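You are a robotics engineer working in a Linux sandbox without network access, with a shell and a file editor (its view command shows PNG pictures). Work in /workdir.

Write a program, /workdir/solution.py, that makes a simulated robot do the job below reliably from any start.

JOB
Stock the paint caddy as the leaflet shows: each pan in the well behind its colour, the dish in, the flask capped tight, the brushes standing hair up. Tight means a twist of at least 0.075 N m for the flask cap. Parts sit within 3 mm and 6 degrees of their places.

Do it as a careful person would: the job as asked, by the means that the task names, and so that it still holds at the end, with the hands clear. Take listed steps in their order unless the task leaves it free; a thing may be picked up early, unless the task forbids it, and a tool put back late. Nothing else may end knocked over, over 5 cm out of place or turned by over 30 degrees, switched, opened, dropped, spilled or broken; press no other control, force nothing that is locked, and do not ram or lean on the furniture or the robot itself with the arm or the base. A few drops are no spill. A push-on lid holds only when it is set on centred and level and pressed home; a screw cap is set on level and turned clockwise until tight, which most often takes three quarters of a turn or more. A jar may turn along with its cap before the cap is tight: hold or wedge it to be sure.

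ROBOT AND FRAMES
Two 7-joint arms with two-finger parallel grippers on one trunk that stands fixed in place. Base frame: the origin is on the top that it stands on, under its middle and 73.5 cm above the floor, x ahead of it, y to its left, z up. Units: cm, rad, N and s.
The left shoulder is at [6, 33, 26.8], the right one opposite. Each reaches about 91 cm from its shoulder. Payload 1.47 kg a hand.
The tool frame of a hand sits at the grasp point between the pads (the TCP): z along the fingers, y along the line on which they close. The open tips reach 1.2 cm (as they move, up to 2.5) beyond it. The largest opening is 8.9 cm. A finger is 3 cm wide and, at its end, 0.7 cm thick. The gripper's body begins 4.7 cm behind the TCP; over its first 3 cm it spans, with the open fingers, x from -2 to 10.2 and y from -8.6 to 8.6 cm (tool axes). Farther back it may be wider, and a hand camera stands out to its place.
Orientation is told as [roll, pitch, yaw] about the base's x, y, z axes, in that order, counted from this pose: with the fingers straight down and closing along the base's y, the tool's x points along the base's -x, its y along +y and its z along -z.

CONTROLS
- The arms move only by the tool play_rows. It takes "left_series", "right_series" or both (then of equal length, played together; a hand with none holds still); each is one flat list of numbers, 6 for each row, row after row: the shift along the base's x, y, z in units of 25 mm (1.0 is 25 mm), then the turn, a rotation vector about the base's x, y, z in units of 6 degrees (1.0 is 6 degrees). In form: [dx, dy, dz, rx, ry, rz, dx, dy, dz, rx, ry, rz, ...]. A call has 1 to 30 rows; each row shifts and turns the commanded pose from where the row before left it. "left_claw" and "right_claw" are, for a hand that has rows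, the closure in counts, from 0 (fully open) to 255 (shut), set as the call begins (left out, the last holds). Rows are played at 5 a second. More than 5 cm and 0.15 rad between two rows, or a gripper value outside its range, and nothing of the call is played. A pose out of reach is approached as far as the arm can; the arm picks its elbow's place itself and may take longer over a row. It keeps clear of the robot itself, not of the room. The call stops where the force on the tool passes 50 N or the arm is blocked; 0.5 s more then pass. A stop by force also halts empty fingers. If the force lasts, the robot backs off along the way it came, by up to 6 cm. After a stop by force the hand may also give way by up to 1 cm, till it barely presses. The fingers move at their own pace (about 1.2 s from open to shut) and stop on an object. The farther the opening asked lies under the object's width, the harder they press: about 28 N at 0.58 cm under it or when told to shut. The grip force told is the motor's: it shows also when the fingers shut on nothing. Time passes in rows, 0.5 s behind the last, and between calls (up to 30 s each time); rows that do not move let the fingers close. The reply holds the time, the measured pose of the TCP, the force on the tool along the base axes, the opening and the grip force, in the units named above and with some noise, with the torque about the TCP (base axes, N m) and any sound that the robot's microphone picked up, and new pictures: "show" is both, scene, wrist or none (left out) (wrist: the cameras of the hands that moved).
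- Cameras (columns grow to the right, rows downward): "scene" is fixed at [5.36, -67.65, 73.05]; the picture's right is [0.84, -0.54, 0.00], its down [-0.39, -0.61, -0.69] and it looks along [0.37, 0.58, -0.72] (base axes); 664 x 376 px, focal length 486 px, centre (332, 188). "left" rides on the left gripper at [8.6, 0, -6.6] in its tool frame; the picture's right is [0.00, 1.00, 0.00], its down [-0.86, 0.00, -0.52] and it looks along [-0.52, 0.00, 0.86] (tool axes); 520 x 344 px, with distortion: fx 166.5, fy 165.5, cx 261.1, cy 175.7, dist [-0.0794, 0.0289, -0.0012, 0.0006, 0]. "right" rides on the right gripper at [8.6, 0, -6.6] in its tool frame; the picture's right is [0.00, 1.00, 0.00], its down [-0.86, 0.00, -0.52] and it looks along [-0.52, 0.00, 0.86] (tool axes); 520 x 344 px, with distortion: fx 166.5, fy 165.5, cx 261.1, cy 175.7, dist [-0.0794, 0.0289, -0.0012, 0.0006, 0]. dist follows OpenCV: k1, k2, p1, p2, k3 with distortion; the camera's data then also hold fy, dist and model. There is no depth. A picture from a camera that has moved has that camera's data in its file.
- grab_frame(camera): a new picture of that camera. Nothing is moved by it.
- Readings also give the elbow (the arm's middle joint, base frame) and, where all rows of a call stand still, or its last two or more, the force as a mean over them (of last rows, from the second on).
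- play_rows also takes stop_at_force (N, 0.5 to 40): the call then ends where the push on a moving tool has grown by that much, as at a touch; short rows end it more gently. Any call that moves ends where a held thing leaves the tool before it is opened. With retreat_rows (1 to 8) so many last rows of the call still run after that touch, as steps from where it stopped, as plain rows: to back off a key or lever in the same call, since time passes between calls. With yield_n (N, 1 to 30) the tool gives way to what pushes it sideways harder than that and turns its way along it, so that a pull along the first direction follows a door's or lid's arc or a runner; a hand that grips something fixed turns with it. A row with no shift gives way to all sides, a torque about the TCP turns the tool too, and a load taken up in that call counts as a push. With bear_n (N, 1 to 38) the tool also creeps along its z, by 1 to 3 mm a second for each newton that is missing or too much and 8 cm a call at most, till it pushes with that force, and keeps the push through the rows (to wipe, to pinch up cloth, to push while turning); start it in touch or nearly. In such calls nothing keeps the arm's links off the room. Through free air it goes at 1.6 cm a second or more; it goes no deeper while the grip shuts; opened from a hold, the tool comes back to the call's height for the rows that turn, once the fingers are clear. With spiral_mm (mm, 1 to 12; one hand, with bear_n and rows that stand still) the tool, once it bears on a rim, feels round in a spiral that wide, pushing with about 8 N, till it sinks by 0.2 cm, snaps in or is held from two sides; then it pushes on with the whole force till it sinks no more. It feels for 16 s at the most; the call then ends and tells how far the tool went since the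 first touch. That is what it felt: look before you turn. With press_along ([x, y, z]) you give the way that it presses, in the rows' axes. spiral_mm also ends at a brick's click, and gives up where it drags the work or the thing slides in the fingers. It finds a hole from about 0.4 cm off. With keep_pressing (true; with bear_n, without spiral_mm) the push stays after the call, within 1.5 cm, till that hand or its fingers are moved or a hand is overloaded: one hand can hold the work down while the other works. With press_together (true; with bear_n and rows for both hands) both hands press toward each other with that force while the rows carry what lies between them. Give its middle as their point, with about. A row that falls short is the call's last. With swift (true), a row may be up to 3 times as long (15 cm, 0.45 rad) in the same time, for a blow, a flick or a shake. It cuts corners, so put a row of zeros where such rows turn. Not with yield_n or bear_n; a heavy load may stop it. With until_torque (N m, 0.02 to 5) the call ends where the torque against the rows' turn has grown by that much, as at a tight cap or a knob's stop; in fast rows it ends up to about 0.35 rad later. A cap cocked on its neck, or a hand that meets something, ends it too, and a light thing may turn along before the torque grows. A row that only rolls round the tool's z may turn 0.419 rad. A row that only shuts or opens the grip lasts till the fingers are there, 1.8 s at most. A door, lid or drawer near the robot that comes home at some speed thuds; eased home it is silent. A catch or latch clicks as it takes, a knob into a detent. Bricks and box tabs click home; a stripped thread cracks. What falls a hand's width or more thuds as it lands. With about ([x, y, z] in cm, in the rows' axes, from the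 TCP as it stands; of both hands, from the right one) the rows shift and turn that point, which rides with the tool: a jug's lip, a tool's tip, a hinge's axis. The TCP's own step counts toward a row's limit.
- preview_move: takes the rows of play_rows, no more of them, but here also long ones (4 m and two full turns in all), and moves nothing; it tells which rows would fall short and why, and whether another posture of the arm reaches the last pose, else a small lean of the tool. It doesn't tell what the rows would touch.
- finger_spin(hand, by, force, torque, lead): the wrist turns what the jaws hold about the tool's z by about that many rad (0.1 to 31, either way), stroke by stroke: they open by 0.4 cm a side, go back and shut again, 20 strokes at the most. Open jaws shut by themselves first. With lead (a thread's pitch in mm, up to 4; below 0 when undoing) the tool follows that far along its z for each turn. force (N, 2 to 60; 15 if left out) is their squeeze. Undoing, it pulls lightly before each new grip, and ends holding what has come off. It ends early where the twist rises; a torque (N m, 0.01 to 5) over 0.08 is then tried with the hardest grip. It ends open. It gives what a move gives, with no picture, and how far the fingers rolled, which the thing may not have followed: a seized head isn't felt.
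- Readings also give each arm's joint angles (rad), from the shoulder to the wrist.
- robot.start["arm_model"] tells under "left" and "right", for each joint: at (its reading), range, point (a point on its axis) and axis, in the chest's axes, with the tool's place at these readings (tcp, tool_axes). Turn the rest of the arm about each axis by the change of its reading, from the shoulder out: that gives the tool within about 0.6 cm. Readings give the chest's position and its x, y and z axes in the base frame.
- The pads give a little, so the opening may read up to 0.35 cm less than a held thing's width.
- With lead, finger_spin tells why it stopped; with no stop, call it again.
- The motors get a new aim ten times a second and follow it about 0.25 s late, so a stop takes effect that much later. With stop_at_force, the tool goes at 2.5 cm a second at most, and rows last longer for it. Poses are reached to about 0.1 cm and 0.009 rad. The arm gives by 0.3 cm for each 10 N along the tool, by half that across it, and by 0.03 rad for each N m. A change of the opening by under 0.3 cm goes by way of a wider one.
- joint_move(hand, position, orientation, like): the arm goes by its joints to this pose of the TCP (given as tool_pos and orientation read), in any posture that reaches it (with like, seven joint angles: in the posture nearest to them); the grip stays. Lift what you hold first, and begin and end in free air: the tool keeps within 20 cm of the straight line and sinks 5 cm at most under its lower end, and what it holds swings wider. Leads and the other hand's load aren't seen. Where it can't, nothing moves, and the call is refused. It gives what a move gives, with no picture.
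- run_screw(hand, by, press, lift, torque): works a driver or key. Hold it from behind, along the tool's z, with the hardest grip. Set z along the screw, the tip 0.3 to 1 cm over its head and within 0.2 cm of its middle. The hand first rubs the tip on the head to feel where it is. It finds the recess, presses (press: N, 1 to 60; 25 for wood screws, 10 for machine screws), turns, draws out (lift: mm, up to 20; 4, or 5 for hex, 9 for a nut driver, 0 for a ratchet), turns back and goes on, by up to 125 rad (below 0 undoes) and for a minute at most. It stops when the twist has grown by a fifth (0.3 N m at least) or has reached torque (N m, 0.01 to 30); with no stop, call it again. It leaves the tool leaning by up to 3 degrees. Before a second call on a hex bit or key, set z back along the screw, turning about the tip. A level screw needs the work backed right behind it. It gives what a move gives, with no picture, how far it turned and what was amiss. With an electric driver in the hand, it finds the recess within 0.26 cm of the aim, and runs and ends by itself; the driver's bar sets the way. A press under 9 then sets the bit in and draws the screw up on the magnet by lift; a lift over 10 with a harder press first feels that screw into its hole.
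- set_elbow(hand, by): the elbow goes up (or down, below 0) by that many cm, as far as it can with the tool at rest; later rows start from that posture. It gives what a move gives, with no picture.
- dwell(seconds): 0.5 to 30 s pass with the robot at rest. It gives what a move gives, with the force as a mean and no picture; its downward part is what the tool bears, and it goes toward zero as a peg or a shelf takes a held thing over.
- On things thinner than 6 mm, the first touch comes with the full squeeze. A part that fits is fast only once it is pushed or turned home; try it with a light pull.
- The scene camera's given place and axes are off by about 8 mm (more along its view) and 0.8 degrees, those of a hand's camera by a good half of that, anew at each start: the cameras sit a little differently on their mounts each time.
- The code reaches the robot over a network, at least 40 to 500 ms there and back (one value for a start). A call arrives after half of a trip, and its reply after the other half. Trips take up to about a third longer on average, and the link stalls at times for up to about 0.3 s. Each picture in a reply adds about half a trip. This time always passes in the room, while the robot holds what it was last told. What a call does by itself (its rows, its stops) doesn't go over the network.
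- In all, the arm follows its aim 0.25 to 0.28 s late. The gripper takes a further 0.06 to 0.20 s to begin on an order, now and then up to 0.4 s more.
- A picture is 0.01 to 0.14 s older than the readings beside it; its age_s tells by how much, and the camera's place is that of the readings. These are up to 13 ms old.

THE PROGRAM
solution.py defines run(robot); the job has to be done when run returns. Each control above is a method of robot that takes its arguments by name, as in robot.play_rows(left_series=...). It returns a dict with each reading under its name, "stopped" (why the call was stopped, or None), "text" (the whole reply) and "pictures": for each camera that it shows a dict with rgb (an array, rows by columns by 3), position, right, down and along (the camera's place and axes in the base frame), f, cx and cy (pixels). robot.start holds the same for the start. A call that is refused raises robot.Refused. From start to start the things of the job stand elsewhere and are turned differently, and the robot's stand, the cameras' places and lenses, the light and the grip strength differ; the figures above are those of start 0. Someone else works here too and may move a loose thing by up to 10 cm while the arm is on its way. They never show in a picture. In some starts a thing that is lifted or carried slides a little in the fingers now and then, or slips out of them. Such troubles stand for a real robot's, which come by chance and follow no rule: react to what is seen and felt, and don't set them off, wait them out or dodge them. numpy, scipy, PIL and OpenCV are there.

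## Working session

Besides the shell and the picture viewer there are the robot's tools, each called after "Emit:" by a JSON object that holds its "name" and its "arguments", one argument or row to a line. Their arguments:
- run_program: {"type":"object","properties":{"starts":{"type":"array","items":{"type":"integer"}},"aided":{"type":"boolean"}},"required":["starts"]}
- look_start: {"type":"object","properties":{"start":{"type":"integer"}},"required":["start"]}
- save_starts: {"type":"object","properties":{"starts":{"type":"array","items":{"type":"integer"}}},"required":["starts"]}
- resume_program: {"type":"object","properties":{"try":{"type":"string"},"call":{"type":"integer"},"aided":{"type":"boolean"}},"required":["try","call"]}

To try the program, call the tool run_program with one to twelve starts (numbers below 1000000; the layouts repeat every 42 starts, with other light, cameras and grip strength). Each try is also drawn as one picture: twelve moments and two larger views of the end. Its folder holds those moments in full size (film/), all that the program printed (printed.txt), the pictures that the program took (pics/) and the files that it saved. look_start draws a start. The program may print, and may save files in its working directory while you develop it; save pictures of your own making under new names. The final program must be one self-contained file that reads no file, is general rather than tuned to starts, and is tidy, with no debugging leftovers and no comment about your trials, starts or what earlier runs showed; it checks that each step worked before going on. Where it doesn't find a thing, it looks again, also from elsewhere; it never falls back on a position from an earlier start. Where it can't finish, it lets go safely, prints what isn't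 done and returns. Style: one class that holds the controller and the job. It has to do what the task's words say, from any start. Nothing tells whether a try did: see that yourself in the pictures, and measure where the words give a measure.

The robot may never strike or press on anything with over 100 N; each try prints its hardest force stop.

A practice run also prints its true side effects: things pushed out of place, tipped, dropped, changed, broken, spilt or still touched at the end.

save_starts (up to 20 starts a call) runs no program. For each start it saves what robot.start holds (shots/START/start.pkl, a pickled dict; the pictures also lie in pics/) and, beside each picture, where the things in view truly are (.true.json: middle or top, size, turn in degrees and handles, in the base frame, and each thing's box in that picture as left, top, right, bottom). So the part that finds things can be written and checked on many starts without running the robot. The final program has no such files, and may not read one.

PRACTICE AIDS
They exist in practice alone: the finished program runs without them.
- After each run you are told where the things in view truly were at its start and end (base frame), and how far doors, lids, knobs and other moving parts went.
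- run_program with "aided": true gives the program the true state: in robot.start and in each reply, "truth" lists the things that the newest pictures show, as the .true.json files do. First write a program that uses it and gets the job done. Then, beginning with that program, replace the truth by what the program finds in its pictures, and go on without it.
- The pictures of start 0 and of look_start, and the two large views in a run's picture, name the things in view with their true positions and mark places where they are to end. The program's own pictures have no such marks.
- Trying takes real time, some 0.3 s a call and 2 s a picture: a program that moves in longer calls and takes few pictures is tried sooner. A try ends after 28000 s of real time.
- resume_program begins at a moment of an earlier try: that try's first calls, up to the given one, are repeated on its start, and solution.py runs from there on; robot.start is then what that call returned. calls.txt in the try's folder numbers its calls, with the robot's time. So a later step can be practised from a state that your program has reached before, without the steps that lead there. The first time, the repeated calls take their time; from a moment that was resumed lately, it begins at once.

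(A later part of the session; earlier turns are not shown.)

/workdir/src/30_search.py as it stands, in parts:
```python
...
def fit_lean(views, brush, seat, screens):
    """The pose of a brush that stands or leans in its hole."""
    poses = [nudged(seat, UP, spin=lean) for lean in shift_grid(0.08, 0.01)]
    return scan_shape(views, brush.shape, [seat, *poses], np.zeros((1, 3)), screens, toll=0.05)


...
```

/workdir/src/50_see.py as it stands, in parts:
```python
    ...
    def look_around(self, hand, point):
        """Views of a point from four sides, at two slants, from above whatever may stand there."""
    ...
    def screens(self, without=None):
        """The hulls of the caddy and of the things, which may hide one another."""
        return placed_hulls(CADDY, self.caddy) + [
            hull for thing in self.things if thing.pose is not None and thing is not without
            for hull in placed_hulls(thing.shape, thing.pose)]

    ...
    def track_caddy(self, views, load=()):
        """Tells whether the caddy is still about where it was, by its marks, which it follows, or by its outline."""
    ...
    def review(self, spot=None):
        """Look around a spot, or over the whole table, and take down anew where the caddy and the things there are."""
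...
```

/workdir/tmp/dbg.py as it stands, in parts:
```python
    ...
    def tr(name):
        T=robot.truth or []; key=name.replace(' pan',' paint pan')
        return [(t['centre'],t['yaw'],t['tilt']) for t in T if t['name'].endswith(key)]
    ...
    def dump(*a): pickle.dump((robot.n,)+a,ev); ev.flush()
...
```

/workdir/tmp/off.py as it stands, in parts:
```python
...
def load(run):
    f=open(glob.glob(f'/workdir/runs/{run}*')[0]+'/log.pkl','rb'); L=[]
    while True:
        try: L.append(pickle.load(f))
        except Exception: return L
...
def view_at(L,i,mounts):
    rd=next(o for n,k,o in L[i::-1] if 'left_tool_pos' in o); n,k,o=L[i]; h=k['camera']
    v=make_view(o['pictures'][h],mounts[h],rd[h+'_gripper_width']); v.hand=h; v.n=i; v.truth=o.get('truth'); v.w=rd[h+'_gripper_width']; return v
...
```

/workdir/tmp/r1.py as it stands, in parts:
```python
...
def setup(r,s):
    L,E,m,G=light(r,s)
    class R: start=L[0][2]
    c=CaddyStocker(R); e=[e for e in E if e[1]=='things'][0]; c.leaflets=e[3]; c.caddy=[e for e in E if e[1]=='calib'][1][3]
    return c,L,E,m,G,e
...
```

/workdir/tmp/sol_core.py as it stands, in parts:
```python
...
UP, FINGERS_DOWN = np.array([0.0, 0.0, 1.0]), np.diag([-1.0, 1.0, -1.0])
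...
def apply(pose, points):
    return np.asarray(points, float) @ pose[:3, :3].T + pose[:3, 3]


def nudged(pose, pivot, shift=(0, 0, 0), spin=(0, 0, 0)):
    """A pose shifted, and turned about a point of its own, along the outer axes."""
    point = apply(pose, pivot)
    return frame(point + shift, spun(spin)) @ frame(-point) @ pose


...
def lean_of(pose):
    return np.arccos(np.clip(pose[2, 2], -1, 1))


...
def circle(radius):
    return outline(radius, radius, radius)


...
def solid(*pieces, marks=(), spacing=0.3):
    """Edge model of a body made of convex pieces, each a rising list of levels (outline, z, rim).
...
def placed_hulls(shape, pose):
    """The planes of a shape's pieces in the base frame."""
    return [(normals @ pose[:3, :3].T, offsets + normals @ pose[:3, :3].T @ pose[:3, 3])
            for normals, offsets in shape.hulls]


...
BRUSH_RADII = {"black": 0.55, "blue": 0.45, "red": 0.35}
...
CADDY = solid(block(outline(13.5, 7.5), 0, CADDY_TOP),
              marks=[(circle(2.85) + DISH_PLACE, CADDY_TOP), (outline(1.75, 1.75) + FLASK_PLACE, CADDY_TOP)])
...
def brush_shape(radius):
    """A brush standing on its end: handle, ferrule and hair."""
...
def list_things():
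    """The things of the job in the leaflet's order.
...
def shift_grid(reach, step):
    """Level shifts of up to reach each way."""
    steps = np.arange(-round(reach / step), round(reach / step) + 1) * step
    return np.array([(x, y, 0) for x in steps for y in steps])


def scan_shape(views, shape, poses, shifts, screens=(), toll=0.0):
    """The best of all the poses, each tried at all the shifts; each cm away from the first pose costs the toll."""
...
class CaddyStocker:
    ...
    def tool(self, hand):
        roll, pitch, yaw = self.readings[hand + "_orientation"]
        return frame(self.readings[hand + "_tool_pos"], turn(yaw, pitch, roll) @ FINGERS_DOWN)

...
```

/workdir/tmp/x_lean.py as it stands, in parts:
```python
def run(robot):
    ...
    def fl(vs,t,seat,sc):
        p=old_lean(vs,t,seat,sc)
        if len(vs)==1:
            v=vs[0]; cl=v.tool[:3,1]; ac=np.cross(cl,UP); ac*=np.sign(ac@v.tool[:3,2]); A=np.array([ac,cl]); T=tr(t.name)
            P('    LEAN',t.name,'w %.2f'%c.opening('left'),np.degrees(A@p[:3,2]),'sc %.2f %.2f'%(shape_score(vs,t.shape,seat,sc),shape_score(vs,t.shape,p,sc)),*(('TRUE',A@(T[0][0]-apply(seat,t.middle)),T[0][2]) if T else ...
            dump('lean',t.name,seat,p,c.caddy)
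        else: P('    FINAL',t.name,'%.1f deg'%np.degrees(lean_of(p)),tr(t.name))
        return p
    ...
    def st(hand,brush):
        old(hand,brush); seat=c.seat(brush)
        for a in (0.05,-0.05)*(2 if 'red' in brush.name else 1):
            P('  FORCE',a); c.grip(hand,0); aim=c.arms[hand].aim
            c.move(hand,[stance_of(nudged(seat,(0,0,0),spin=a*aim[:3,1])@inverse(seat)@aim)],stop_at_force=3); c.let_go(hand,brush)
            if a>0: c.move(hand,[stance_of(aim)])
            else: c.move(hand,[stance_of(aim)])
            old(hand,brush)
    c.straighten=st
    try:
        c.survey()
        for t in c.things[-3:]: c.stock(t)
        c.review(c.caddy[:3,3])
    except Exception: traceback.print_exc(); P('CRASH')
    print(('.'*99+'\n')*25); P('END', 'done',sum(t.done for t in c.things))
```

```bash
cd /workdir/runs; for s in 198 199 203 204; do echo "== $s"; grep -E "LEAN|FORCE|FINAL|STOP|SOUND|FAILED|lower|placed" 029_start$s/printed.txt | sed -E 's/array\(//g; s/^\[[0-9]+ [0-9]+s\] +//; s/ brush//; s/he force on.*//' | cut -c1-110 | awk '/FORCE|lower|FINAL/{printf "\n"} {sub(/^LEAN [a-z]+ /,""); printf "%s | ", $0}'; echo; done
```

```text
== 198

lower True err [0.03 0.   0.14] pitch 1.06   | w 1.97 [ 0. -0.] sc 0.50 0.50 | 
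FORCE 0.05 | w 1.97 [0.   0.04] sc 0.48 0.48 | 
FORCE -0.05 | w 1.95 [0.78 0.54] sc 0.40 0.46 | w 1.95 [0.   0.18] sc 0.55 0.55 | placed black True 1 sc 0.55 miss 0.23 seat [36.58 -4.78  8.6 ] [] | 
lower True err [0.07 0.01 0.1 ] pitch 1.15 PRESS  | w 1.69 [ 0.   -0.29] sc 0.55 0.55 | 
FORCE 0.05 | w 1.70 [0.   0.34] sc 0.57 0.57 | 
FORCE -0.05 | w 1.67 [0.   0.09] sc 0.50 0.50 | w 1.67 [ 0.   -0.01] sc 0.64 0.64 | placed blue True 1 sc 0.64 miss 0.33 seat [36.47  1.2   8.6 ] [] | 
lower True err [ 0.05 -0.03  0.32] pitch 1.06 PRESS  | w 1.49 [ 0.57 -0.  ] sc 0.43 0.50 TRUE [0.1 0. ] 0 | 
FORCE 0.05 | w 1.50 [ 1.15 -0.1 ] sc 0.36 0.49 TRUE [0.2 0. ] 0 | 
FORCE -0.05 | w 1.46 [0.57 0.29] sc 0.43 0.51 TRUE [0.1 0. ] 0 | 
FORCE 0.05 | w 1.46 [0.   0.19] sc 0.48 0.48 TRUE [-0.2 -0. ] 3 | 
FORCE -0.05 | w 1.49 [1.15 0.76] sc 0.46 0.56 TRUE [0.2 0. ] 0 | w 1.49 [0.57 0.24] sc 0.56 0.59 TRUE [0.2 0. ] 0 | placed red True 1 sc 0.56 miss 0.24 seat [36.4  7.2  8.6] [([36.6, 7.2, 8.6], -73.0, 0)] | 
FINAL black 0.0 deg [] | 
FINAL blue 0.0 deg [] | 
FINAL red 0.0 deg [([36.6, 7.2, 8.6], -73.0, 0)] | 
== 199

lower True err [ 0.06 -0.12  0.14] pitch 1.07 PRESS  | w 1.97 [0.78 0.19] sc 0.39 0.47 | 
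FORCE 0.05 | w 1.95 [0.78 0.44] sc 0.42 0.53 | 
FORCE -0.05 | w 1.97 [0.78 0.22] sc 0.41 0.51 | w 1.97 [0.78 0.26] sc 0.48 0.51 | placed black True 1 sc 0.48 miss 0.26 seat [33.22 -5.51  8.6 ] [] | 
lower True err [ 0.08 -0.01  0.12] pitch 1.06   | w 1.67 [0.   0.04] sc 0.45 0.45 | 
FORCE 0.05 | w 1.67 [ 0.5  -0.12] sc 0.45 0.46 | 
FORCE -0.05 | w 1.67 [0.   0.31] sc 0.43 0.43 | w 1.67 [ 0.5  -0.44] sc 0.37 0.51 | placed blue True 1 sc 0.37 miss 0.30 seat [33.2   0.47  8.6 ] [] | 
lower True err [0.02 0.05 0.33] pitch 1.08 PRESS  | w 1.49 [ 0.   -0.14] sc 0.52 0.52 TRUE [-0.01 -0.04] 0 | 
FORCE 0.05 | w 1.50 [-2.29 -0.55] sc 0.41 0.54 TRUE [-0.31 -0.14] 2 | w 0.67 [-1.72  0.52] sc 0.19 0.44 TRUE [-0.31  0.06] 2 | w 1.48 [ 0.   -0.23] sc 0.51 0.51 TRUE [-0.01 -0.04] 0 | 
FORCE -0.05 | w 1.48 [3.44 0.16] sc 0.38 0.52 TRUE [ 0.39 -0.03] 3 | w 0.69 [0.57 0.13] sc 0.37 0.40 TRUE [ 0.39 -0.03] 3 | w 1.45 [2.86 0.52] sc 0.43 0.55 TRUE [ 0.29 -0.03] 3 | w 0.69 [2.86 0.52] sc 0.37 0.47 TRUE [ 0.29 -0.03] 3 | w 1.47 [ 0.57 -0.06] sc 0.48 0.48 TRUE [-0.01 -0.04] 0 | 
FORCE 0.05 | w 1.51 [-1.14  0.69] sc 0.29 0.49 TRUE [-0.41 -0.03] 3 | 
FORCE -0.05 | w 1.48 [ 0.57 -0.16] sc 0.54 0.56 TRUE [-0.01 -0.04] 0 | w 1.48 [ 0.57 -0.39] sc 0.41 0.59 TRUE [-0.02 -0.1 ] 0 | placed red True 1 sc 0.41 miss 0.24 seat [33.1   6.47  8.6 ] [([33.2, 6.5, 8.6], -163.0, 0)] | 
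FINAL black 0.0 deg [] | 
FINAL blue 0.0 deg [] | 
FINAL red 0.8 deg [([33.2, 6.5, 8.6], -163.0, 0)] | 
== 203

lower True err [ 0.07 -0.11 -0.05] pitch 1.07 PRESS  | w 2.00 [0.57 0.01] sc 0.35 0.47 | 
FORCE 0.05 | w 1.99 [ 0.57 -0.11] sc 0.32 0.43 | 
FORCE -0.05 | w 1.96 [0.57 0.05] sc 0.46 0.52 | w 1.96 [0.   0.04] sc 0.57 0.57 | placed black True 1 sc 0.57 miss 0.25 seat [ 29.97 -24.83   8.6 ] [] | 
lower True err [ 0.04 -0.01  0.13] pitch 1.08   | w 1.69 [0.57 0.02] sc 0.48 0.52 | 
FORCE 0.05 | w 1.69 [-2.85  1.2 ] sc 0.20 0.55 | w 0.87 [-2.86  0.53] sc 0.29 0.46 | w 1.71 [0.   0.41] sc 0.54 0.54 | 
FORCE -0.05 | w 1.70 [-0.57 -0.25] sc 0.40 0.43 | w 1.70 [ 0.   -0.23] sc 0.49 0.49 | placed blue True 1 sc 0.49 miss 0.40 seat [ 29.94 -18.84   8.6 ] [] | 
lower True err [0.06 0.05 0.1 ] pitch 1.08   | w 1.44 [ 0.57 -0.26] sc 0.53 0.56 TRUE [-0.04 -0.13] 0 | 
FORCE 0.05 | w 1.47 [-1.7   2.44] sc 0.11 0.54 TRUE [-0.23  0.17] 3 | w 0.68 [-2.29  0.72] sc 0.36 0.46 TRUE [-0.33 -0.03] 2 | w 1.49 [-2.86  0.04] sc 0.27 0.51 TRUE [-0.43 -0.03] 3 | w 0.70 [-2.29  0.03] sc 0.25 0.36 TRUE [-0.43 -0.03] 3 | w 1.49 [0.   0.76] sc 0.27 0.49 TRUE [-0.03 -0.03] 0 | 
FORCE -0.05 | w 1.49 [ 3.43 -0.81] sc 0.27 0.52 TRUE [ 0.36 -0.24] 3 | w 0.66 [2.86 0.33] sc 0.27 0.45 TRUE [ 0.36 -0.14] 3 | w 1.47 [ 0.   -0.05] sc 0.56 0.56 TRUE [-0.03 -0.03] 0 | 
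FORCE 0.05 | w 1.49 [-1.15 -0.77] sc 0.15 0.49 TRUE [-0.24 -0.13] 2 | 
FORCE -0.05 | w 1.46 [ 2.28 -1.31] sc 0.30 0.49 TRUE [ 0.26 -0.24] 2 | w 0.66 [0.   0.44] sc 0.23 0.43 TRUE [ 0.17 -0.04] 2 | w 1.50 [2.87 1.07] sc 0.10 0.53 TRUE [0.37 0.06] 3 | w 0.68 [ 2.29 -0.06] sc 0.32 0.53 TRUE [ 0.26 -0.14] 3 | w 1.52 [0.   0.26] sc 0.59 0.59 TRUE [-0.04 -0.13] 0 | w 1.52 [0.   0.24] sc 0.56 0.56 TRUE [-0.02 -0.21] 0 | placed red True 1 sc 0.56 miss 0.27 seat [ 29.89 -12.82   8.6 ] [([30.1, -12.8, 8.6], -165.0, 0)] | 
FINAL black 0.0 deg [] | 
FINAL blue 0.0 deg [] | 
FINAL red 0.0 deg [([30.1, -12.8, 8.6], -165.0, 0)] | 
== 204

lower True err [-0.02 -0.04  0.33] pitch 1.07 PRESS  | w 1.93 [0.  0.1] sc 0.48 0.48 | 
FORCE 0.05 | w 1.95 [0.8  0.28] sc 0.47 0.51 | 
FORCE -0.05 | w 1.97 [0.   0.11] sc 0.50 0.50 | w 1.97 [0.8  0.29] sc 0.51 0.55 | placed black True 1 sc 0.51 miss 0.26 seat [30.83 -4.33  8.6 ] [] | 
lower True err [ 0.02 -0.03  0.09] pitch 1.07   | w 1.67 [ 0.   -0.07] sc 0.53 0.53 | 
FORCE 0.05 | w 1.75 [-2.9  -0.08] sc 0.37 0.44 | w 0.89 [-2.9  -0.09] sc 0.28 0.33 | w 1.66 [0.04 0.48] sc 0.39 0.44 | 
FORCE -0.05 | w 1.71 [0.   0.25] sc 0.53 0.53 | w 1.71 [0.57 0.19] sc 0.58 0.59 | placed blue True 1 sc 0.58 miss 0.37 seat [31.21  1.62  8.6 ] [] | 
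lower True err [ 0.04 -0.06  0.05] pitch 1.07   | w 1.48 [0.   0.04] sc 0.55 0.55 TRUE [0.01 0.03] 0 | 
FORCE 0.05 | w 1.50 [ 0.   -0.39] sc 0.48 0.48 TRUE [-0.3  -0.05] 2 | 
FORCE -0.05 | w 1.51 [ 0.57 -0.14] sc 0.51 0.55 TRUE [0.11 0.02] 0 | 
FORCE 0.05 | w 1.50 [-2.9  -0.41] sc 0.42 0.50 TRUE [-0.3  -0.05] 3 | w 0.67 [-2.86  0.05] sc 0.33 0.41 TRUE [-0.4  -0.05] 3 | w 1.46 [ 0.57 -0.16] sc 0.52 0.56 TRUE [0.11 0.02] 0 | 
FORCE -0.05 | w 1.46 [ 0.   -0.22] sc 0.55 0.55 TRUE [ 0.   -0.07] 0 | w 1.46 [ 0.   -0.13] sc 0.58 0.58 TRUE [ 0.   -0.06] 0 | placed red True 1 sc 0.58 miss 0.29 seat [31.64  7.61  8.6 ] [([31.7, 7.6, 8.6], -170.0, 0)] | 
FINAL black 0.0 deg [] | 
FINAL blue 0.0 deg [] | 
FINAL red 0.0 deg [([31.7, 7.6, 8.6], -170.0, 0)] | 
```

```bash
cd /workdir && sed -n 110,194p src/10_geom.py; cd tmp; cat > b5.py <<'E'
"collect single views of standing brushes with truth"
from r1 import *
out=[]
for a in sys.argv[1:]:
    r,s=a.split('_'); c,L,E,m,G,e=setup(r,s)
    for i,ev in enumerate(E):
        if ev[1]=='lean': n,name,seat,caddy=ev[0],ev[2],ev[3],ev[5]
        elif ev[1]=='placed' and 'brush' in ev[2] and r!='029': n,name,seat=ev[0],ev[2],ev[3]; caddy=next(x for x in E[i+1:] if x[1]=='state')[2]
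        else: continue
        v=view_at(L,n,m); tr=[x for x in v.truth or [] if x['name'].endswith(name)]; v.truth=None; v.n=n
        out.append((a,n,name,seat,caddy,v,tr[0] if tr else None))
pickle.dump(out,open('lean.pkl','wb')); print(len(out))
E
python3 b5.py 029_198 029_199 029_203 029_204 021_132 021_136 021_137 021_140 021_143 021_148 020_88 023_150 023_155 023_159 023_162 023_157; sed -n 55,80p off.py
```

```text
def block(ring, low, high):
    return [(ring, low, "sharp"), (ring, high, "sharp")]


def solid(*pieces, marks=(), spacing=0.3):
    """Edge model of a body made of convex pieces, each a rising list of levels (outline, z, rim).

    A "sharp" rim shows whenever one of its faces does, a "soft" one only as a silhouette, None never.
    Marks are further outlines (outline, z) on a top face. The model holds points along the edges with
    the normals of the two faces that meet there, and each piece's planes and corners.
    """
    rows, hulls, corners = [], [], []

    def add(start, end, face_a, face_b, soft):
        count, along = max(1, round(length(end - start) / spacing)), unit(end - start)
        for share in (np.arange(count) + 0.5) / count:
            rows.append(np.concatenate([start + share * (end - start), along, face_a, face_b, (soft, len(hulls))]))

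    for levels in pieces:
        rings = np.array([np.c_[ring, np.full(len(ring), z)] for ring, z, _ in levels])
        sides = unit(np.cross(np.roll(rings, -1, 1)[:-1] - rings[:-1], rings[1:] - rings[:-1]))
        faces = [-UP + 0 * sides[0], *sides, UP + 0 * sides[0]]
        for level, i in np.ndindex(rings.shape[:2]):
            if level:
                add(rings[level - 1, i], rings[level, i], faces[level][i - 1], faces[level][i], rings.shape[1] > 4)
            if levels[level][2]:
                add(rings[level, i - 1], rings[level, i], faces[level][i - 1], faces[level + 1][i - 1],
                    levels[level][2] == "soft")
        offsets = np.r_[(sides * rings[:-1]).sum(2).ravel(), levels[-1][1], -levels[0][1]]
        hulls.append((np.vstack([*sides, UP, -UP]), offsets))
        corners.append(rings.reshape(-1, 3))
    for ring, z in marks:
        for i in range(len(ring)):
            add(np.r_[ring[i - 1], z], np.r_[ring[i], z], UP, UP, False)
    rows = np.array(rows)
    return SimpleNamespace(points=rows[:, :3], along=rows[:, 3:6], face_a=rows[:, 6:9], face_b=rows[:, 9:12],
                           soft=rows[:, 12] > 0, piece=rows[:, 13], hulls=hulls, piece_corners=corners,
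                           corners=np.vstack(corners), top=pieces[0][-1][:2])


def distance(shape, pose, other_pose):
    """The farthest that any corner of a shape goes between two poses."""
    return length(apply(pose, shape.corners) - apply(other_pose, shape.corners)).max()


def grounded(shape, pose):
    """A pose raised or lowered till the shape rests on the table."""
    return frame(-apply(pose, shape.corners)[:, 2].min() * UP) @ pose


def placed_hulls(shape, pose):
    """The planes of a shape's pieces in the base frame."""
    return [(normals @ pose[:3, :3].T, offsets + normals @ pose[:3, :3].T @ pose[:3, 3])
            for normals, offsets in shape.hulls]


def outside(hull, points):
    inside = np.arange(len(points))
    for normal, offset in zip(*hull):
        inside = inside[points[inside] @ normal <= offset]
    return np.bincount(inside, minlength=len(points)) == 0


def hidden_by(hull, points, eye):
    """Which of the points a convex hull hides from the eye."""
    normals, offsets = hull
    room, rate = offsets - 0.02 - points @ normals.T, (eye - points) @ normals.T
    reach = room / np.where(np.abs(rate) < 1e-9, 1e-9, rate)
    return np.where(rate < 0, reach, 0).max(1) < np.where(rate >= 0, reach, 1).min(1)


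def gap_between(shape, pose, other, other_pose):
    """The distance between two shapes or somewhat less, up to 3 cm; below zero if they overlap."""
    gap, between = 3.0, inverse(pose) @ other_pose
    for outer, inner, change in ((shape, other, between), (other, shape, inverse(between))):
        points = apply(change, np.vstack([inner.corners, inner.points]))
        for (normals, offsets), corners in zip(outer.hulls, outer.piece_corners):
            near = points[((points > corners.min(0) - gap) & (points < corners.max(0) + gap)).all(1)]
            if len(near):
                gap = min(gap, (near @ normals.T - offsets).max(1).min())
            if gap < 0:
                return gap
    return gap
114
    return L,d
class LazyViews(list):
    pass
def view_at(L,i,mounts):
    rd=next(o for n,k,o in L[i::-1] if 'left_tool_pos' in o); n,k,o=L[i]; h=k['camera']
    v=make_view(o['pictures'][h],mounts[h],rd[h+'_gripper_width']); v.hand=h; v.n=i; v.truth=o.get('truth'); v.w=rd[h+'_gripper_width']; return v
def light(r,s):
    L,d=loadrun(r,s); E=[]; f=open(d+'/ev.pkl','rb')
    while True:
        try: E.append(pickle.load(f))
        except Exception: break
    m={'left':np.zeros(6),'right':np.zeros(6)}
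    for e in E:
        if e[1]=='calib': m[e[2]]=e[4]
    return L,E,m,[i for i,x in enumerate(L) if x[0]=='grab_frame']
```

```bash
cd /workdir/tmp; cat > b6.py <<'E'
from off import *
import time
np.set_printoptions(suppress=True,precision=2,linewidth=220)
D=pickle.load(open('lean.pkl','rb')); T={t.name:t for t in list_things()}
def lv(r,*rows): return [(circle(s*r),z,rim) for s,z,rim in rows]
def shapes(r):
    return dict(full=brush_shape(r),
      fer=solid(lv(r,(1,10.6,None),(0.88,11.35,'sharp')),lv(r,(0.86,11.35,None),(0.68,13.75,'sharp'))),
      fer1=solid(lv(r,(1,10.6,None),(0.88,11.35,'sharp')),lv(r,(0.86,11.35,None),(0.68,13.75,'sharp')),spacing=1.0),
      all1=solid(lv(r,(0.7, 0, "soft"), (1, 0.4 * r, "soft"), (1, 8, None), (0.88, 11.35, "sharp")),lv(r,(0.86, 11.35, None), (0.68, 13.75, "sharp")),lv(r,(0.62, 13.75, None), (0.76, 14.35, None), (0.52, 15.1, None), (0.08, 16, None)),spacing=1.5))
S={n:shapes(r) for n,r in BRUSH_RADII.items()}; err={}
part=int(sys.argv[1])
for a,n,name,seat,caddy,v,tr in D[part::2]:
    t=T[name]; cl=v.tool[:3,1]; ac=np.cross(cl,UP); ac*=np.sign(ac@v.tool[:3,2]); A=np.array([ac,cl]); sc=placed_hulls(CADDY,caddy); row=[]
    for k,sh in S[name.split()[0]].items():
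        p=scan_shape([v],sh,[seat]+[nudged(seat,UP,spin=l) for l in shift_grid(0.08,0.01)],np.zeros((1,3)),sc,toll=.05) if k=='full' else scan_shape([v],sh,[seat],shift_grid(1.0,.04),sc,toll=.03)
        row.append((k,np.degrees(A@p[:3,2]) if k=='full' else np.degrees(A@(p-seat)[:3,3]/11.5)))
    p=scan_shape([v],S[name.split()[0]]['all1'],[seat]+[nudged(seat,UP,spin=l) for l in shift_grid(0.07,0.005)],np.zeros((1,3)),sc,toll=.03); row[-1]=('all1',np.degrees(A@p[:3,2]))
    print(a,n,name[:4],'w%.1f'%v.w,*['%s %5.1f %4.1f |'%(k,*x) for k,x in row],*(('TRUE %5.1f %4.1f'%tuple(np.degrees(A@(tr['centre']-apply(seat,t.middle))/7)),tr['tilt']) if tr else ()),flush=True)
E
(OMP_NUM_THREADS=1 python3 b6.py 0 > b2a.txt 2>&1 & OMP_NUM_THREADS=1 python3 b6.py 1 > b2b.txt 2>&1; wait); cat b2a.txt b2b.txt | sort -k3,3 -k1,1 -k2,2n
```

```text
020_88 451 blac w2.0 full   0.0  0.0 | fer   0.2 -0.2 | fer1   0.2 -0.2 | all1   0.3 -0.2 |
021_132 472 blac w1.9 full   4.2  0.3 | fer   1.0 -0.0 | fer1   3.7  0.0 | all1   4.2  0.3 |
021_136 423 blac w1.9 full   0.0 -0.1 | fer   0.2 -0.0 | fer1   0.2 -0.0 | all1   0.3 -0.2 |
021_137 416 blac w1.9 full   0.6 -0.3 | fer   0.4  0.2 | fer1   0.6  0.2 | all1   0.6 -0.3 |
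021_140 376 blac w2.0 full   0.0  0.1 | fer   0.0  0.0 | fer1   0.0  0.0 | all1   0.0  0.1 |
021_143 417 blac w2.0 full   0.5  0.7 | fer   0.5  0.5 | fer1   0.5  0.5 | all1   0.5  0.4 |
021_148 441 blac w2.0 full   1.1 -0.0 | fer   1.0  0.0 | fer1   1.0  0.0 | all1   1.1 -0.0 |
023_150 388 blac w2.0 full   0.8  0.1 | fer   0.6  0.3 | fer1   0.6  0.3 | all1   0.4  0.0 |
023_155 434 blac w2.0 full   0.6  0.5 | fer   0.4  0.2 | fer1   0.4  0.2 | all1   0.3  0.2 |
023_157 406 blac w1.9 full   0.8  0.5 | fer   0.7  0.0 | fer1   0.7  0.0 | all1   1.0  0.3 |
023_159 401 blac w2.0 full   2.8  0.4 | fer   2.9  0.3 | fer1   2.9  0.3 | all1   3.1  0.3 |
023_162 405 blac w2.0 full   0.5 -0.2 | fer   0.5 -0.3 | fer1   0.5 -0.3 | all1   0.5 -0.2 |
029_198 88 blac w2.0 full   0.0 -0.0 | fer   0.3  0.1 | fer1   0.1  0.2 | all1   0.4  0.1 |
029_198 94 blac w2.0 full   0.0  0.0 | fer   0.5  0.2 | fer1   0.5  0.2 | all1   0.4  0.1 |
029_198 100 blac w1.9 full   0.8  0.5 | fer   0.4  0.2 | fer1   0.2  0.3 | all1   0.1  0.6 |
029_198 102 blac w1.9 full   0.0  0.2 | fer   0.1  0.2 | fer1   0.1  0.2 | all1   0.1  0.4 |
029_199 86 blac w2.0 full   0.8  0.2 | fer   0.4  0.2 | fer1   0.4  0.2 | all1   0.5  0.3 |
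029_199 92 blac w1.9 full   0.8  0.4 | fer   0.6  0.3 | fer1   0.5  0.1 | all1   0.8  0.4 |
029_199 98 blac w2.0 full   0.8  0.2 | fer   0.5  0.1 | fer1   0.8  0.2 | all1   0.8  0.2 |
029_199 100 blac w2.0 full   0.8  0.3 | fer   0.5  0.1 | fer1   0.5  0.1 | all1   0.4  0.2 |
029_203 85 blac w2.0 full   0.6  0.0 | fer   0.6  0.2 | fer1   0.6  0.2 | all1   0.6  0.3 |
029_203 91 blac w2.0 full   0.6 -0.1 | fer   0.4  0.2 | fer1   0.6  0.2 | all1   0.6  0.2 |
029_203 97 blac w2.0 full   0.6  0.0 | fer   0.4 -0.0 | fer1   0.4 -0.0 | all1   0.3  0.0 |
029_203 99 blac w2.0 full   0.0  0.0 | fer   0.2 -0.2 | fer1   0.2 -0.2 | all1   0.3  0.0 |
029_204 86 blac w1.9 full   0.0  0.1 | fer   0.2 -0.1 | fer1   0.6 -0.2 | all1   0.6  0.0 |
029_204 92 blac w1.9 full   0.8  0.3 | fer   0.1  0.2 | fer1   0.4  0.2 | all1   0.4  0.2 |
029_204 98 blac w2.0 full   0.0  0.1 | fer   0.3  0.1 | fer1   0.3  0.1 | all1   0.4  0.2 |
029_204 100 blac w2.0 full   0.8  0.3 | fer   0.7 -0.0 | fer1   0.6  0.1 | all1   0.6  0.1 |
020_88 469 blue w1.7 full   0.0 -0.1 | fer   0.2  0.0 | fer1   0.2  0.0 | all1   0.0 -0.1 |
021_132 490 blue w1.7 full   0.6  0.0 | fer   0.8 -0.2 | fer1   0.8 -0.2 | all1   0.8 -0.0 |
021_136 443 blue w1.7 full   3.6  0.1 | fer   3.8  0.1 | fer1   3.8  0.1 | all1   3.6  0.1 |
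021_137 434 blue w1.7 full   3.5 -0.3 | fer   3.4 -0.4 | fer1   3.4 -0.4 | all1   3.2 -0.4 |
021_140 394 blue w1.6 full   0.0  0.2 | fer   0.0 -0.2 | fer1   0.0 -0.2 | all1   0.0 -0.1 |
021_143 435 blue w1.7 full   0.5  0.8 | fer   0.3  0.6 | fer1   0.3  0.6 | all1   0.5  0.8 |
021_148 459 blue w1.7 full   0.6  0.0 | fer   0.2  0.2 | fer1   0.2  0.2 | all1   0.3  0.3 |
023_150 407 blue w1.7 full   3.6 -0.4 | fer   3.1 -0.5 | fer1   3.1 -0.5 | all1   3.6 -0.4 |
023_155 452 blue w1.7 full   0.5 -0.2 | fer   0.4 -0.2 | fer1   0.4 -0.2 | all1   0.3 -0.1 |
023_157 425 blue w1.7 full   0.5 -0.3 | fer   0.6 -0.1 | fer1   0.6 -0.1 | all1   0.6 -0.1 |
023_159 420 blue w1.7 full   0.8  0.2 | fer   0.4  0.3 | fer1   0.4  0.3 | all1   0.5  0.3 |
023_162 423 blue w1.7 full   0.0  0.1 | fer  -0.0 -0.2 | fer1   0.2 -0.2 | all1   0.3 -0.2 |
029_198 120 blue w1.7 full   0.0 -0.3 | fer  -0.2 -0.2 | fer1  -0.2 -0.2 | all1   0.0 -0.3 |
029_198 126 blue w1.7 full   0.0  0.3 | fer   0.0 -0.2 | fer1   0.0  0.0 | all1   0.0  0.3 |
029_198 132 blue w1.7 full   0.0  0.1 | fer   0.0 -0.2 | fer1   0.0 -0.2 | all1   0.0 -0.2 |
029_198 134 blue w1.7 full   0.0 -0.0 | fer   0.0  0.0 | fer1   0.0  0.0 | all1  -0.6 -0.0 |
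029_199 118 blue w1.7 full   0.0  0.0 | fer   0.2 -0.1 | fer1   0.2 -0.1 | all1   0.2 -0.1 |
029_199 124 blue w1.7 full   0.5 -0.1 | fer   0.3 -0.2 | fer1   0.3 -0.2 | all1   0.2  0.0 |
029_199 130 blue w1.7 full   0.0  0.3 | fer   0.2 -0.1 | fer1   0.2 -0.1 | all1   0.2  0.2 |
029_199 132 blue w1.7 full   0.5 -0.4 | fer   0.7 -0.4 | fer1   0.7 -0.4 | all1   0.5 -0.4 |
029_203 118 blue w1.7 full   0.6  0.0 | fer   0.4  0.2 | fer1   0.4  0.2 | all1   0.3  0.3 |
029_203 124 blue w1.7 full  -2.8  1.2 | fer  -2.6  1.2 | fer1  -3.0  1.4 | all1  -2.8  1.2 |
029_203 126 blue w0.9 full  -2.9  0.5 | fer  -2.8  0.6 | fer1  -3.0  0.6 | all1  -2.6  0.5 |
029_203 130 blue w1.7 full   0.0  0.4 | fer  -0.2  0.0 | fer1  -0.2  0.0 | all1  -0.3  0.4 |
029_203 136 blue w1.7 full  -0.6 -0.2 | fer  -0.0 -0.2 | fer1  -0.0 -0.2 | all1  -0.0 -0.5 |
029_203 138 blue w1.7 full   0.0 -0.2 | fer  -0.0 -0.2 | fer1   0.2 -0.2 | all1   0.3 -0.5 |
029_204 117 blue w1.7 full   0.0 -0.1 | fer   0.0  0.0 | fer1   0.2 -0.0 | all1   0.3 -0.1 |
029_204 123 blue w1.8 full  -2.9 -0.1 | fer  -3.0  0.0 | fer1  -3.0  0.0 | all1  -2.9  0.2 |
029_204 125 blue w0.9 full  -2.9 -0.1 | fer  -3.0 -0.2 | fer1  -3.0 -0.2 | all1  -2.9  0.2 |
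029_204 129 blue w1.7 full   0.0  0.5 | fer   0.0  0.4 | fer1   0.0  0.4 | all1   0.0  0.2 |
029_204 135 blue w1.7 full   0.0  0.3 | fer   0.2 -0.0 | fer1   0.2 -0.0 | all1   0.3  0.2 |
029_204 137 blue w1.7 full   0.6  0.2 | fer   0.2 -0.0 | fer1   0.4 -0.0 | all1   0.3  0.2 |
020_88 487 red  w1.5 full   1.5  1.2 | fer   1.8  1.5 | fer1   1.8  1.3 | all1   1.8  1.3 | TRUE   1.0  1.4 2
021_132 509 red  w1.5 full   0.5  0.1 | fer   0.4 -0.1 | fer1   0.4 -0.1 | all1   0.6 -0.2 | TRUE   0.8  0.1 0
021_136 462 red  w1.5 full   0.0 -0.5 | fer   0.2  0.1 | fer1   0.2  0.1 | all1   0.3 -0.4 | TRUE  -0.6  0.2 0
021_137 453 red  w1.5 full   0.0 -0.1 | fer   0.4  0.0 | fer1   0.3  0.1 | all1   0.4  0.0 | TRUE  -0.5  0.6 0
021_140 413 red  w1.5 full  -0.7 -0.3 | fer  -1.7 -0.4 | fer1  -1.7 -0.4 | all1  -1.6 -0.3 | TRUE  -1.6  0.0 2
021_143 455 red  w1.5 full   2.3  0.8 | fer   2.5  0.8 | fer1   2.5  0.8 | all1   2.3  0.8 | TRUE   2.8  0.4 2
021_148 477 red  w1.5 full  -2.8 -0.6 | fer  -2.8 -0.7 | fer1  -2.6 -0.7 | all1  -2.6 -0.6 | TRUE  -2.6 -1.5 3
023_150 426 red  w1.4 full   0.0  0.5 | fer   0.4  0.2 | fer1   0.4  0.2 | all1   0.3  0.8 | TRUE  -0.3  0.0 0
023_155 472 red  w1.5 full   2.8  0.2 | fer   2.6  0.6 | fer1   2.6  0.6 | all1   2.8  0.2 | TRUE   2.6  0.4 3
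023_157 443 red  w1.5 full   0.6  0.0 | fer   0.4 -0.0 | fer1   0.4 -0.0 | all1   0.6  0.0 | TRUE  -0.6 -0.1 0
023_159 438 red  w1.5 full   0.6  0.8 | fer   0.4  0.4 | fer1   0.6  0.6 | all1   0.6  0.5 | TRUE  -0.8  0.5 0
023_162 441 red  w1.5 full  -1.3 -2.1 | fer  -1.1 -1.9 | fer1  -1.3 -1.9 | all1  -1.3 -2.1 | TRUE  -1.8 -2.3 2
029_198 155 red  w1.5 full   0.6 -0.0 | fer   0.6  0.2 | fer1   0.6  0.2 | all1   0.6  0.3 | TRUE   0.8  0.0 0
029_198 161 red  w1.5 full   1.1 -0.1 | fer   0.8  0.2 | fer1   0.8  0.2 | all1   0.9  0.2 | TRUE   1.6  0.0 0
029_198 167 red  w1.5 full   0.6  0.3 | fer   0.4  0.2 | fer1   0.8  0.2 | all1   0.9  0.3 | TRUE   0.8  0.0 0
029_198 173 red  w1.5 full   0.0  0.2 | fer  -2.4  0.2 | fer1  -2.4  0.2 | all1  -2.3  0.2 | TRUE  -1.7 -0.0 3
029_198 179 red  w1.5 full   1.1  0.8 | fer   1.0  0.2 | fer1   1.0  0.2 | all1   0.9  0.8 | TRUE   1.6  0.0 0
029_198 181 red  w1.5 full   0.6  0.2 | fer   0.8  0.2 | fer1   1.0  0.2 | all1   0.9  0.2 | TRUE   1.6  0.0 0
029_199 150 red  w1.5 full   0.0 -0.1 | fer   0.2  0.2 | fer1   0.2  0.2 | all1   0.0 -0.1 | TRUE  -0.1 -0.3 0
029_199 156 red  w1.5 full  -2.3 -0.6 | fer  -2.2 -0.4 | fer1  -2.2 -0.4 | all1  -2.0 -0.3 | TRUE  -2.6 -1.1 2
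029_199 158 red  w0.7 full  -1.7  0.5 | fer  -2.0  0.6 | fer1  -2.0  0.6 | all1  -2.0  0.5 | TRUE  -2.6  0.5 2
029_199 162 red  w1.5 full   0.0 -0.2 | fer   0.2  0.0 | fer1   0.2  0.2 | all1   0.3 -0.2 | TRUE  -0.1 -0.3 0
029_199 168 red  w1.5 full   3.4  0.2 | fer   4.2  0.2 | fer1   4.0  0.2 | all1   3.7  0.2 | TRUE   3.2 -0.3 3
029_199 170 red  w0.7 full   0.6  0.1 | fer   2.8  0.2 | fer1   4.0  0.4 | all1   3.4  0.4 | TRUE   3.2 -0.3 3
029_199 174 red  w1.4 full   2.9  0.5 | fer   2.8  0.4 | fer1   2.8  0.4 | all1   3.1  0.5 | TRUE   2.4 -0.3 3
029_199 176 red  w0.7 full   2.9  0.5 | fer   2.8  0.4 | fer1   2.8  0.4 | all1   2.9  0.2 | TRUE   2.4 -0.3 3
029_199 180 red  w1.5 full   0.6 -0.1 | fer   0.4  0.2 | fer1   0.4  0.2 | all1   0.6  0.2 | TRUE  -0.1 -0.3 0
029_199 186 red  w1.5 full  -1.1  0.7 | fer  -3.2  0.4 | fer1  -3.2  0.4 | all1  -3.1  0.4 | TRUE  -3.4 -0.3 3
029_199 192 red  w1.5 full   0.6 -0.2 | fer   0.2 -0.2 | fer1   0.2 -0.2 | all1   0.3 -0.2 | TRUE  -0.1 -0.3 0
029_199 194 red  w1.5 full   0.6 -0.4 | fer   0.6 -0.8 | fer1   0.6 -0.6 | all1   0.6 -0.4 | TRUE  -0.2 -0.8 0
029_203 155 red  w1.4 full   0.6 -0.3 | fer   0.4  0.2 | fer1   0.0  0.2 | all1   0.3 -0.3 | TRUE  -0.3 -1.1 0
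029_203 161 red  w1.5 full  -1.7  2.4 | fer  -2.2  2.4 | fer1  -2.2  2.4 | all1  -2.0  2.4 | TRUE  -1.9  1.4 3
029_203 163 red  w0.7 full  -2.3  0.7 | fer  -2.4  0.6 | fer1  -2.4  0.6 | all1  -2.0  0.7 | TRUE  -2.7 -0.3 2
029_203 167 red  w1.5 full  -2.9  0.0 | fer  -3.6  0.2 | fer1  -3.6  0.2 | all1  -3.1  0.0 | TRUE  -3.6 -0.3 3
029_203 169 red  w0.7 full  -2.3  0.0 | fer  -3.0  0.2 | fer1  -3.0  0.2 | all1  -3.1  0.3 | TRUE  -3.6 -0.3 3
029_203 173 red  w1.5 full   0.0  0.8 | fer   0.0  0.4 | fer1   0.0  0.4 | all1   0.0  0.5 | TRUE  -0.3 -0.3 0
029_203 179 red  w1.5 full   3.4 -0.8 | fer   2.8 -1.0 | fer1   2.8 -1.0 | all1   3.1 -0.8 | TRUE   3.0 -1.9 3
029_203 181 red  w0.7 full   2.9  0.3 | fer   2.8 -0.2 | fer1   2.8 -0.2 | all1   3.1  0.0 | TRUE   3.0 -1.1 3
029_203 185 red  w1.5 full   0.0 -0.0 | fer   0.0  0.0 | fer1   0.0  0.0 | all1   0.0 -0.0 | TRUE  -0.3 -0.3 0
029_203 191 red  w1.5 full  -1.1 -0.8 | fer  -1.8 -0.6 | fer1  -1.8 -0.4 | all1  -1.7 -0.8 | TRUE  -1.9 -1.1 2
029_203 197 red  w1.5 full   2.3 -1.3 | fer   2.0 -1.0 | fer1   2.0 -1.0 | all1   2.3 -1.0 | TRUE   2.2 -1.9 2
029_203 199 red  w0.7 full   0.0  0.4 | fer   2.0  0.2 | fer1   2.0  0.2 | all1   2.3  0.1 | TRUE   1.4 -0.3 2
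029_203 203 red  w1.5 full   2.9  1.1 | fer   2.6  1.4 | fer1   2.6  1.4 | all1   2.9  1.4 | TRUE   3.0  0.5 3
029_203 205 red  w0.7 full   2.3 -0.1 | fer   2.6 -0.0 | fer1   2.6 -0.0 | all1   2.6 -0.1 | TRUE   2.2 -1.1 3
029_203 209 red  w1.5 full   0.0  0.3 | fer   0.0  0.2 | fer1   0.0  0.2 | all1   0.0  0.3 | TRUE  -0.3 -1.1 0
029_203 211 red  w1.5 full   0.0  0.2 | fer   0.2 -0.2 | fer1   0.2 -0.2 | all1   0.3 -0.1 | TRUE  -0.2 -1.7 0
029_204 154 red  w1.5 full   0.0  0.0 | fer   0.2 -0.0 | fer1   0.2 -0.0 | all1   0.0  0.0 | TRUE   0.1  0.2 0
029_204 160 red  w1.5 full   0.0 -0.4 | fer  -2.4 -0.0 | fer1  -2.4 -0.0 | all1  -2.3 -0.5 | TRUE  -2.4 -0.4 2
029_204 166 red  w1.5 full   0.6 -0.1 | fer   0.4 -0.2 | fer1   0.4 -0.0 | all1   0.3 -0.1 | TRUE   0.9  0.2 0
029_204 172 red  w1.5 full  -2.9 -0.4 | fer  -3.0 -0.2 | fer1  -3.0 -0.2 | all1  -2.9 -0.1 | TRUE  -2.4 -0.4 3
029_204 174 red  w0.7 full  -2.9  0.1 | fer  -3.0  0.0 | fer1  -3.0  0.0 | all1  -2.9 -0.2 | TRUE  -3.3 -0.4 3
029_204 178 red  w1.5 full   0.6 -0.2 | fer   0.4 -0.0 | fer1   0.4 -0.0 | all1   0.3 -0.1 | TRUE   0.9  0.2 0
029_204 184 red  w1.5 full   0.0 -0.2 | fer   0.2  0.2 | fer1   0.2  0.2 | all1   0.3 -0.2 | TRUE   0.0 -0.6 0
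029_204 186 red  w1.5 full   0.0 -0.1 | fer   0.2  0.2 | fer1   0.2  0.2 | all1   0.3  0.1 | TRUE   0.0 -0.5 0
```

```bash
cd /workdir && cp tmp/src_v8/50_see.py src/50_see.py && python3 - <<'E'
def sub(p,old,new):
    s=open(p).read(); assert s.count(old)==1,(p,old); open(p,'w').write(s.replace(old,new))
sub('src/30_search.py','''    """The pose of a brush that stands or leans in its hole."""
    poses = [nudged(seat, UP, spin=lean) for lean in shift_grid(0.08, 0.01)]
    return scan_shape(views, brush.shape, [seat, *poses], np.zeros((1, 3)), screens, toll=0.05)
''','''    """The pose of a brush that stands or leans in its hole, told by where the rims of its ferrule are."""
    rims = brush.shape.piece_corners[1].reshape(2, -1, 3)
    ferrule = solid([(rim[:, :2], rim[0, 2], "sharp") for rim in rims], spacing=1.0)
    shift = (scan_shape(views, ferrule, [seat], shift_grid(1.0, 0.04), screens, toll=0.03) - seat)[:3, 3]
    return nudged(seat, UP, spin=np.cross(UP, shift) / (rims[..., 2].mean() - 1))
''')
sub('tmp/x_lean.py','''        c.review(c.caddy[:3,3])
''','''        vs=c.look_around('right',c.caddy[:3,3]); c.track_caddy(vs)
        for t in c.things[-3:]: fl(vs,t,c.seat(t),c.screens(t))
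''')
sub('tmp/x_lean.py',"for a in (0.05,-0.05)*(2 if 'red' in brush.name else 1):","for a in (0.06,-0.06)*(2 if 'red' in brush.name else 1):")
E
./build.sh; cd tmp; cat > b7.py <<'E'
from off import *
D=pickle.load(open('lean.pkl','rb')); T={t.name:t for t in list_things()}; up=[];ln=[];oth=[]
for a,n,name,seat,caddy,v,tr in D:
    l=round(float(np.degrees(lean_of(fit_lean([v],T[name],seat,placed_hulls(CADDY,caddy))))),1)
    (oth if not tr else ln if tr['tilt'] else up).append(l)
print('upright',sorted(up)); print('leaning',sorted(ln)); print('no truth',sorted(oth))
E
python3 b7.py; cd ..; ./build.sh tmp/rec.py tmp/dbg.py tmp/x_lean.py
```

```text
upright [0.0, 0.2, 0.2, 0.2, 0.2, 0.2, 0.2, 0.2, 0.3, 0.3, 0.3, 0.3, 0.4, 0.4, 0.4, 0.4, 0.4, 0.4, 0.6, 0.6, 0.8, 0.8, 0.8, 1.0, 1.0, 1.0]
leaning [1.7, 2.0, 2.0, 2.1, 2.2, 2.2, 2.2, 2.3, 2.3, 2.3, 2.4, 2.6, 2.6, 2.6, 2.6, 2.7, 2.7, 2.8, 2.9, 2.9, 3.0, 3.0, 3.2, 3.2, 3.6, 4.0, 4.0, 4.7]
no truth [0.0, 0.0, 0.0, 0.2, 0.2, 0.2, 0.2, 0.2, 0.2, 0.2, 0.2, 0.2, 0.2, 0.2, 0.3, 0.3, 0.3, 0.3, 0.3, 0.3, 0.3, 0.3, 0.3, 0.4, 0.4, 0.4, 0.4, 0.4, 0.4, 0.4, 0.4, 0.4, 0.4, 0.6, 0.6, 0.6, 0.6, 0.6, 0.6, 0.6, 0.6, 0.6, 0.6, 0.7, 0.7, 0.7, 0.7, 0.8, 0.8, 1.0, 2.9, 3.0, 3.0, 3.0, 3.1, 3.3, 3.4, 3.7, 3.8, 5.8]
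```

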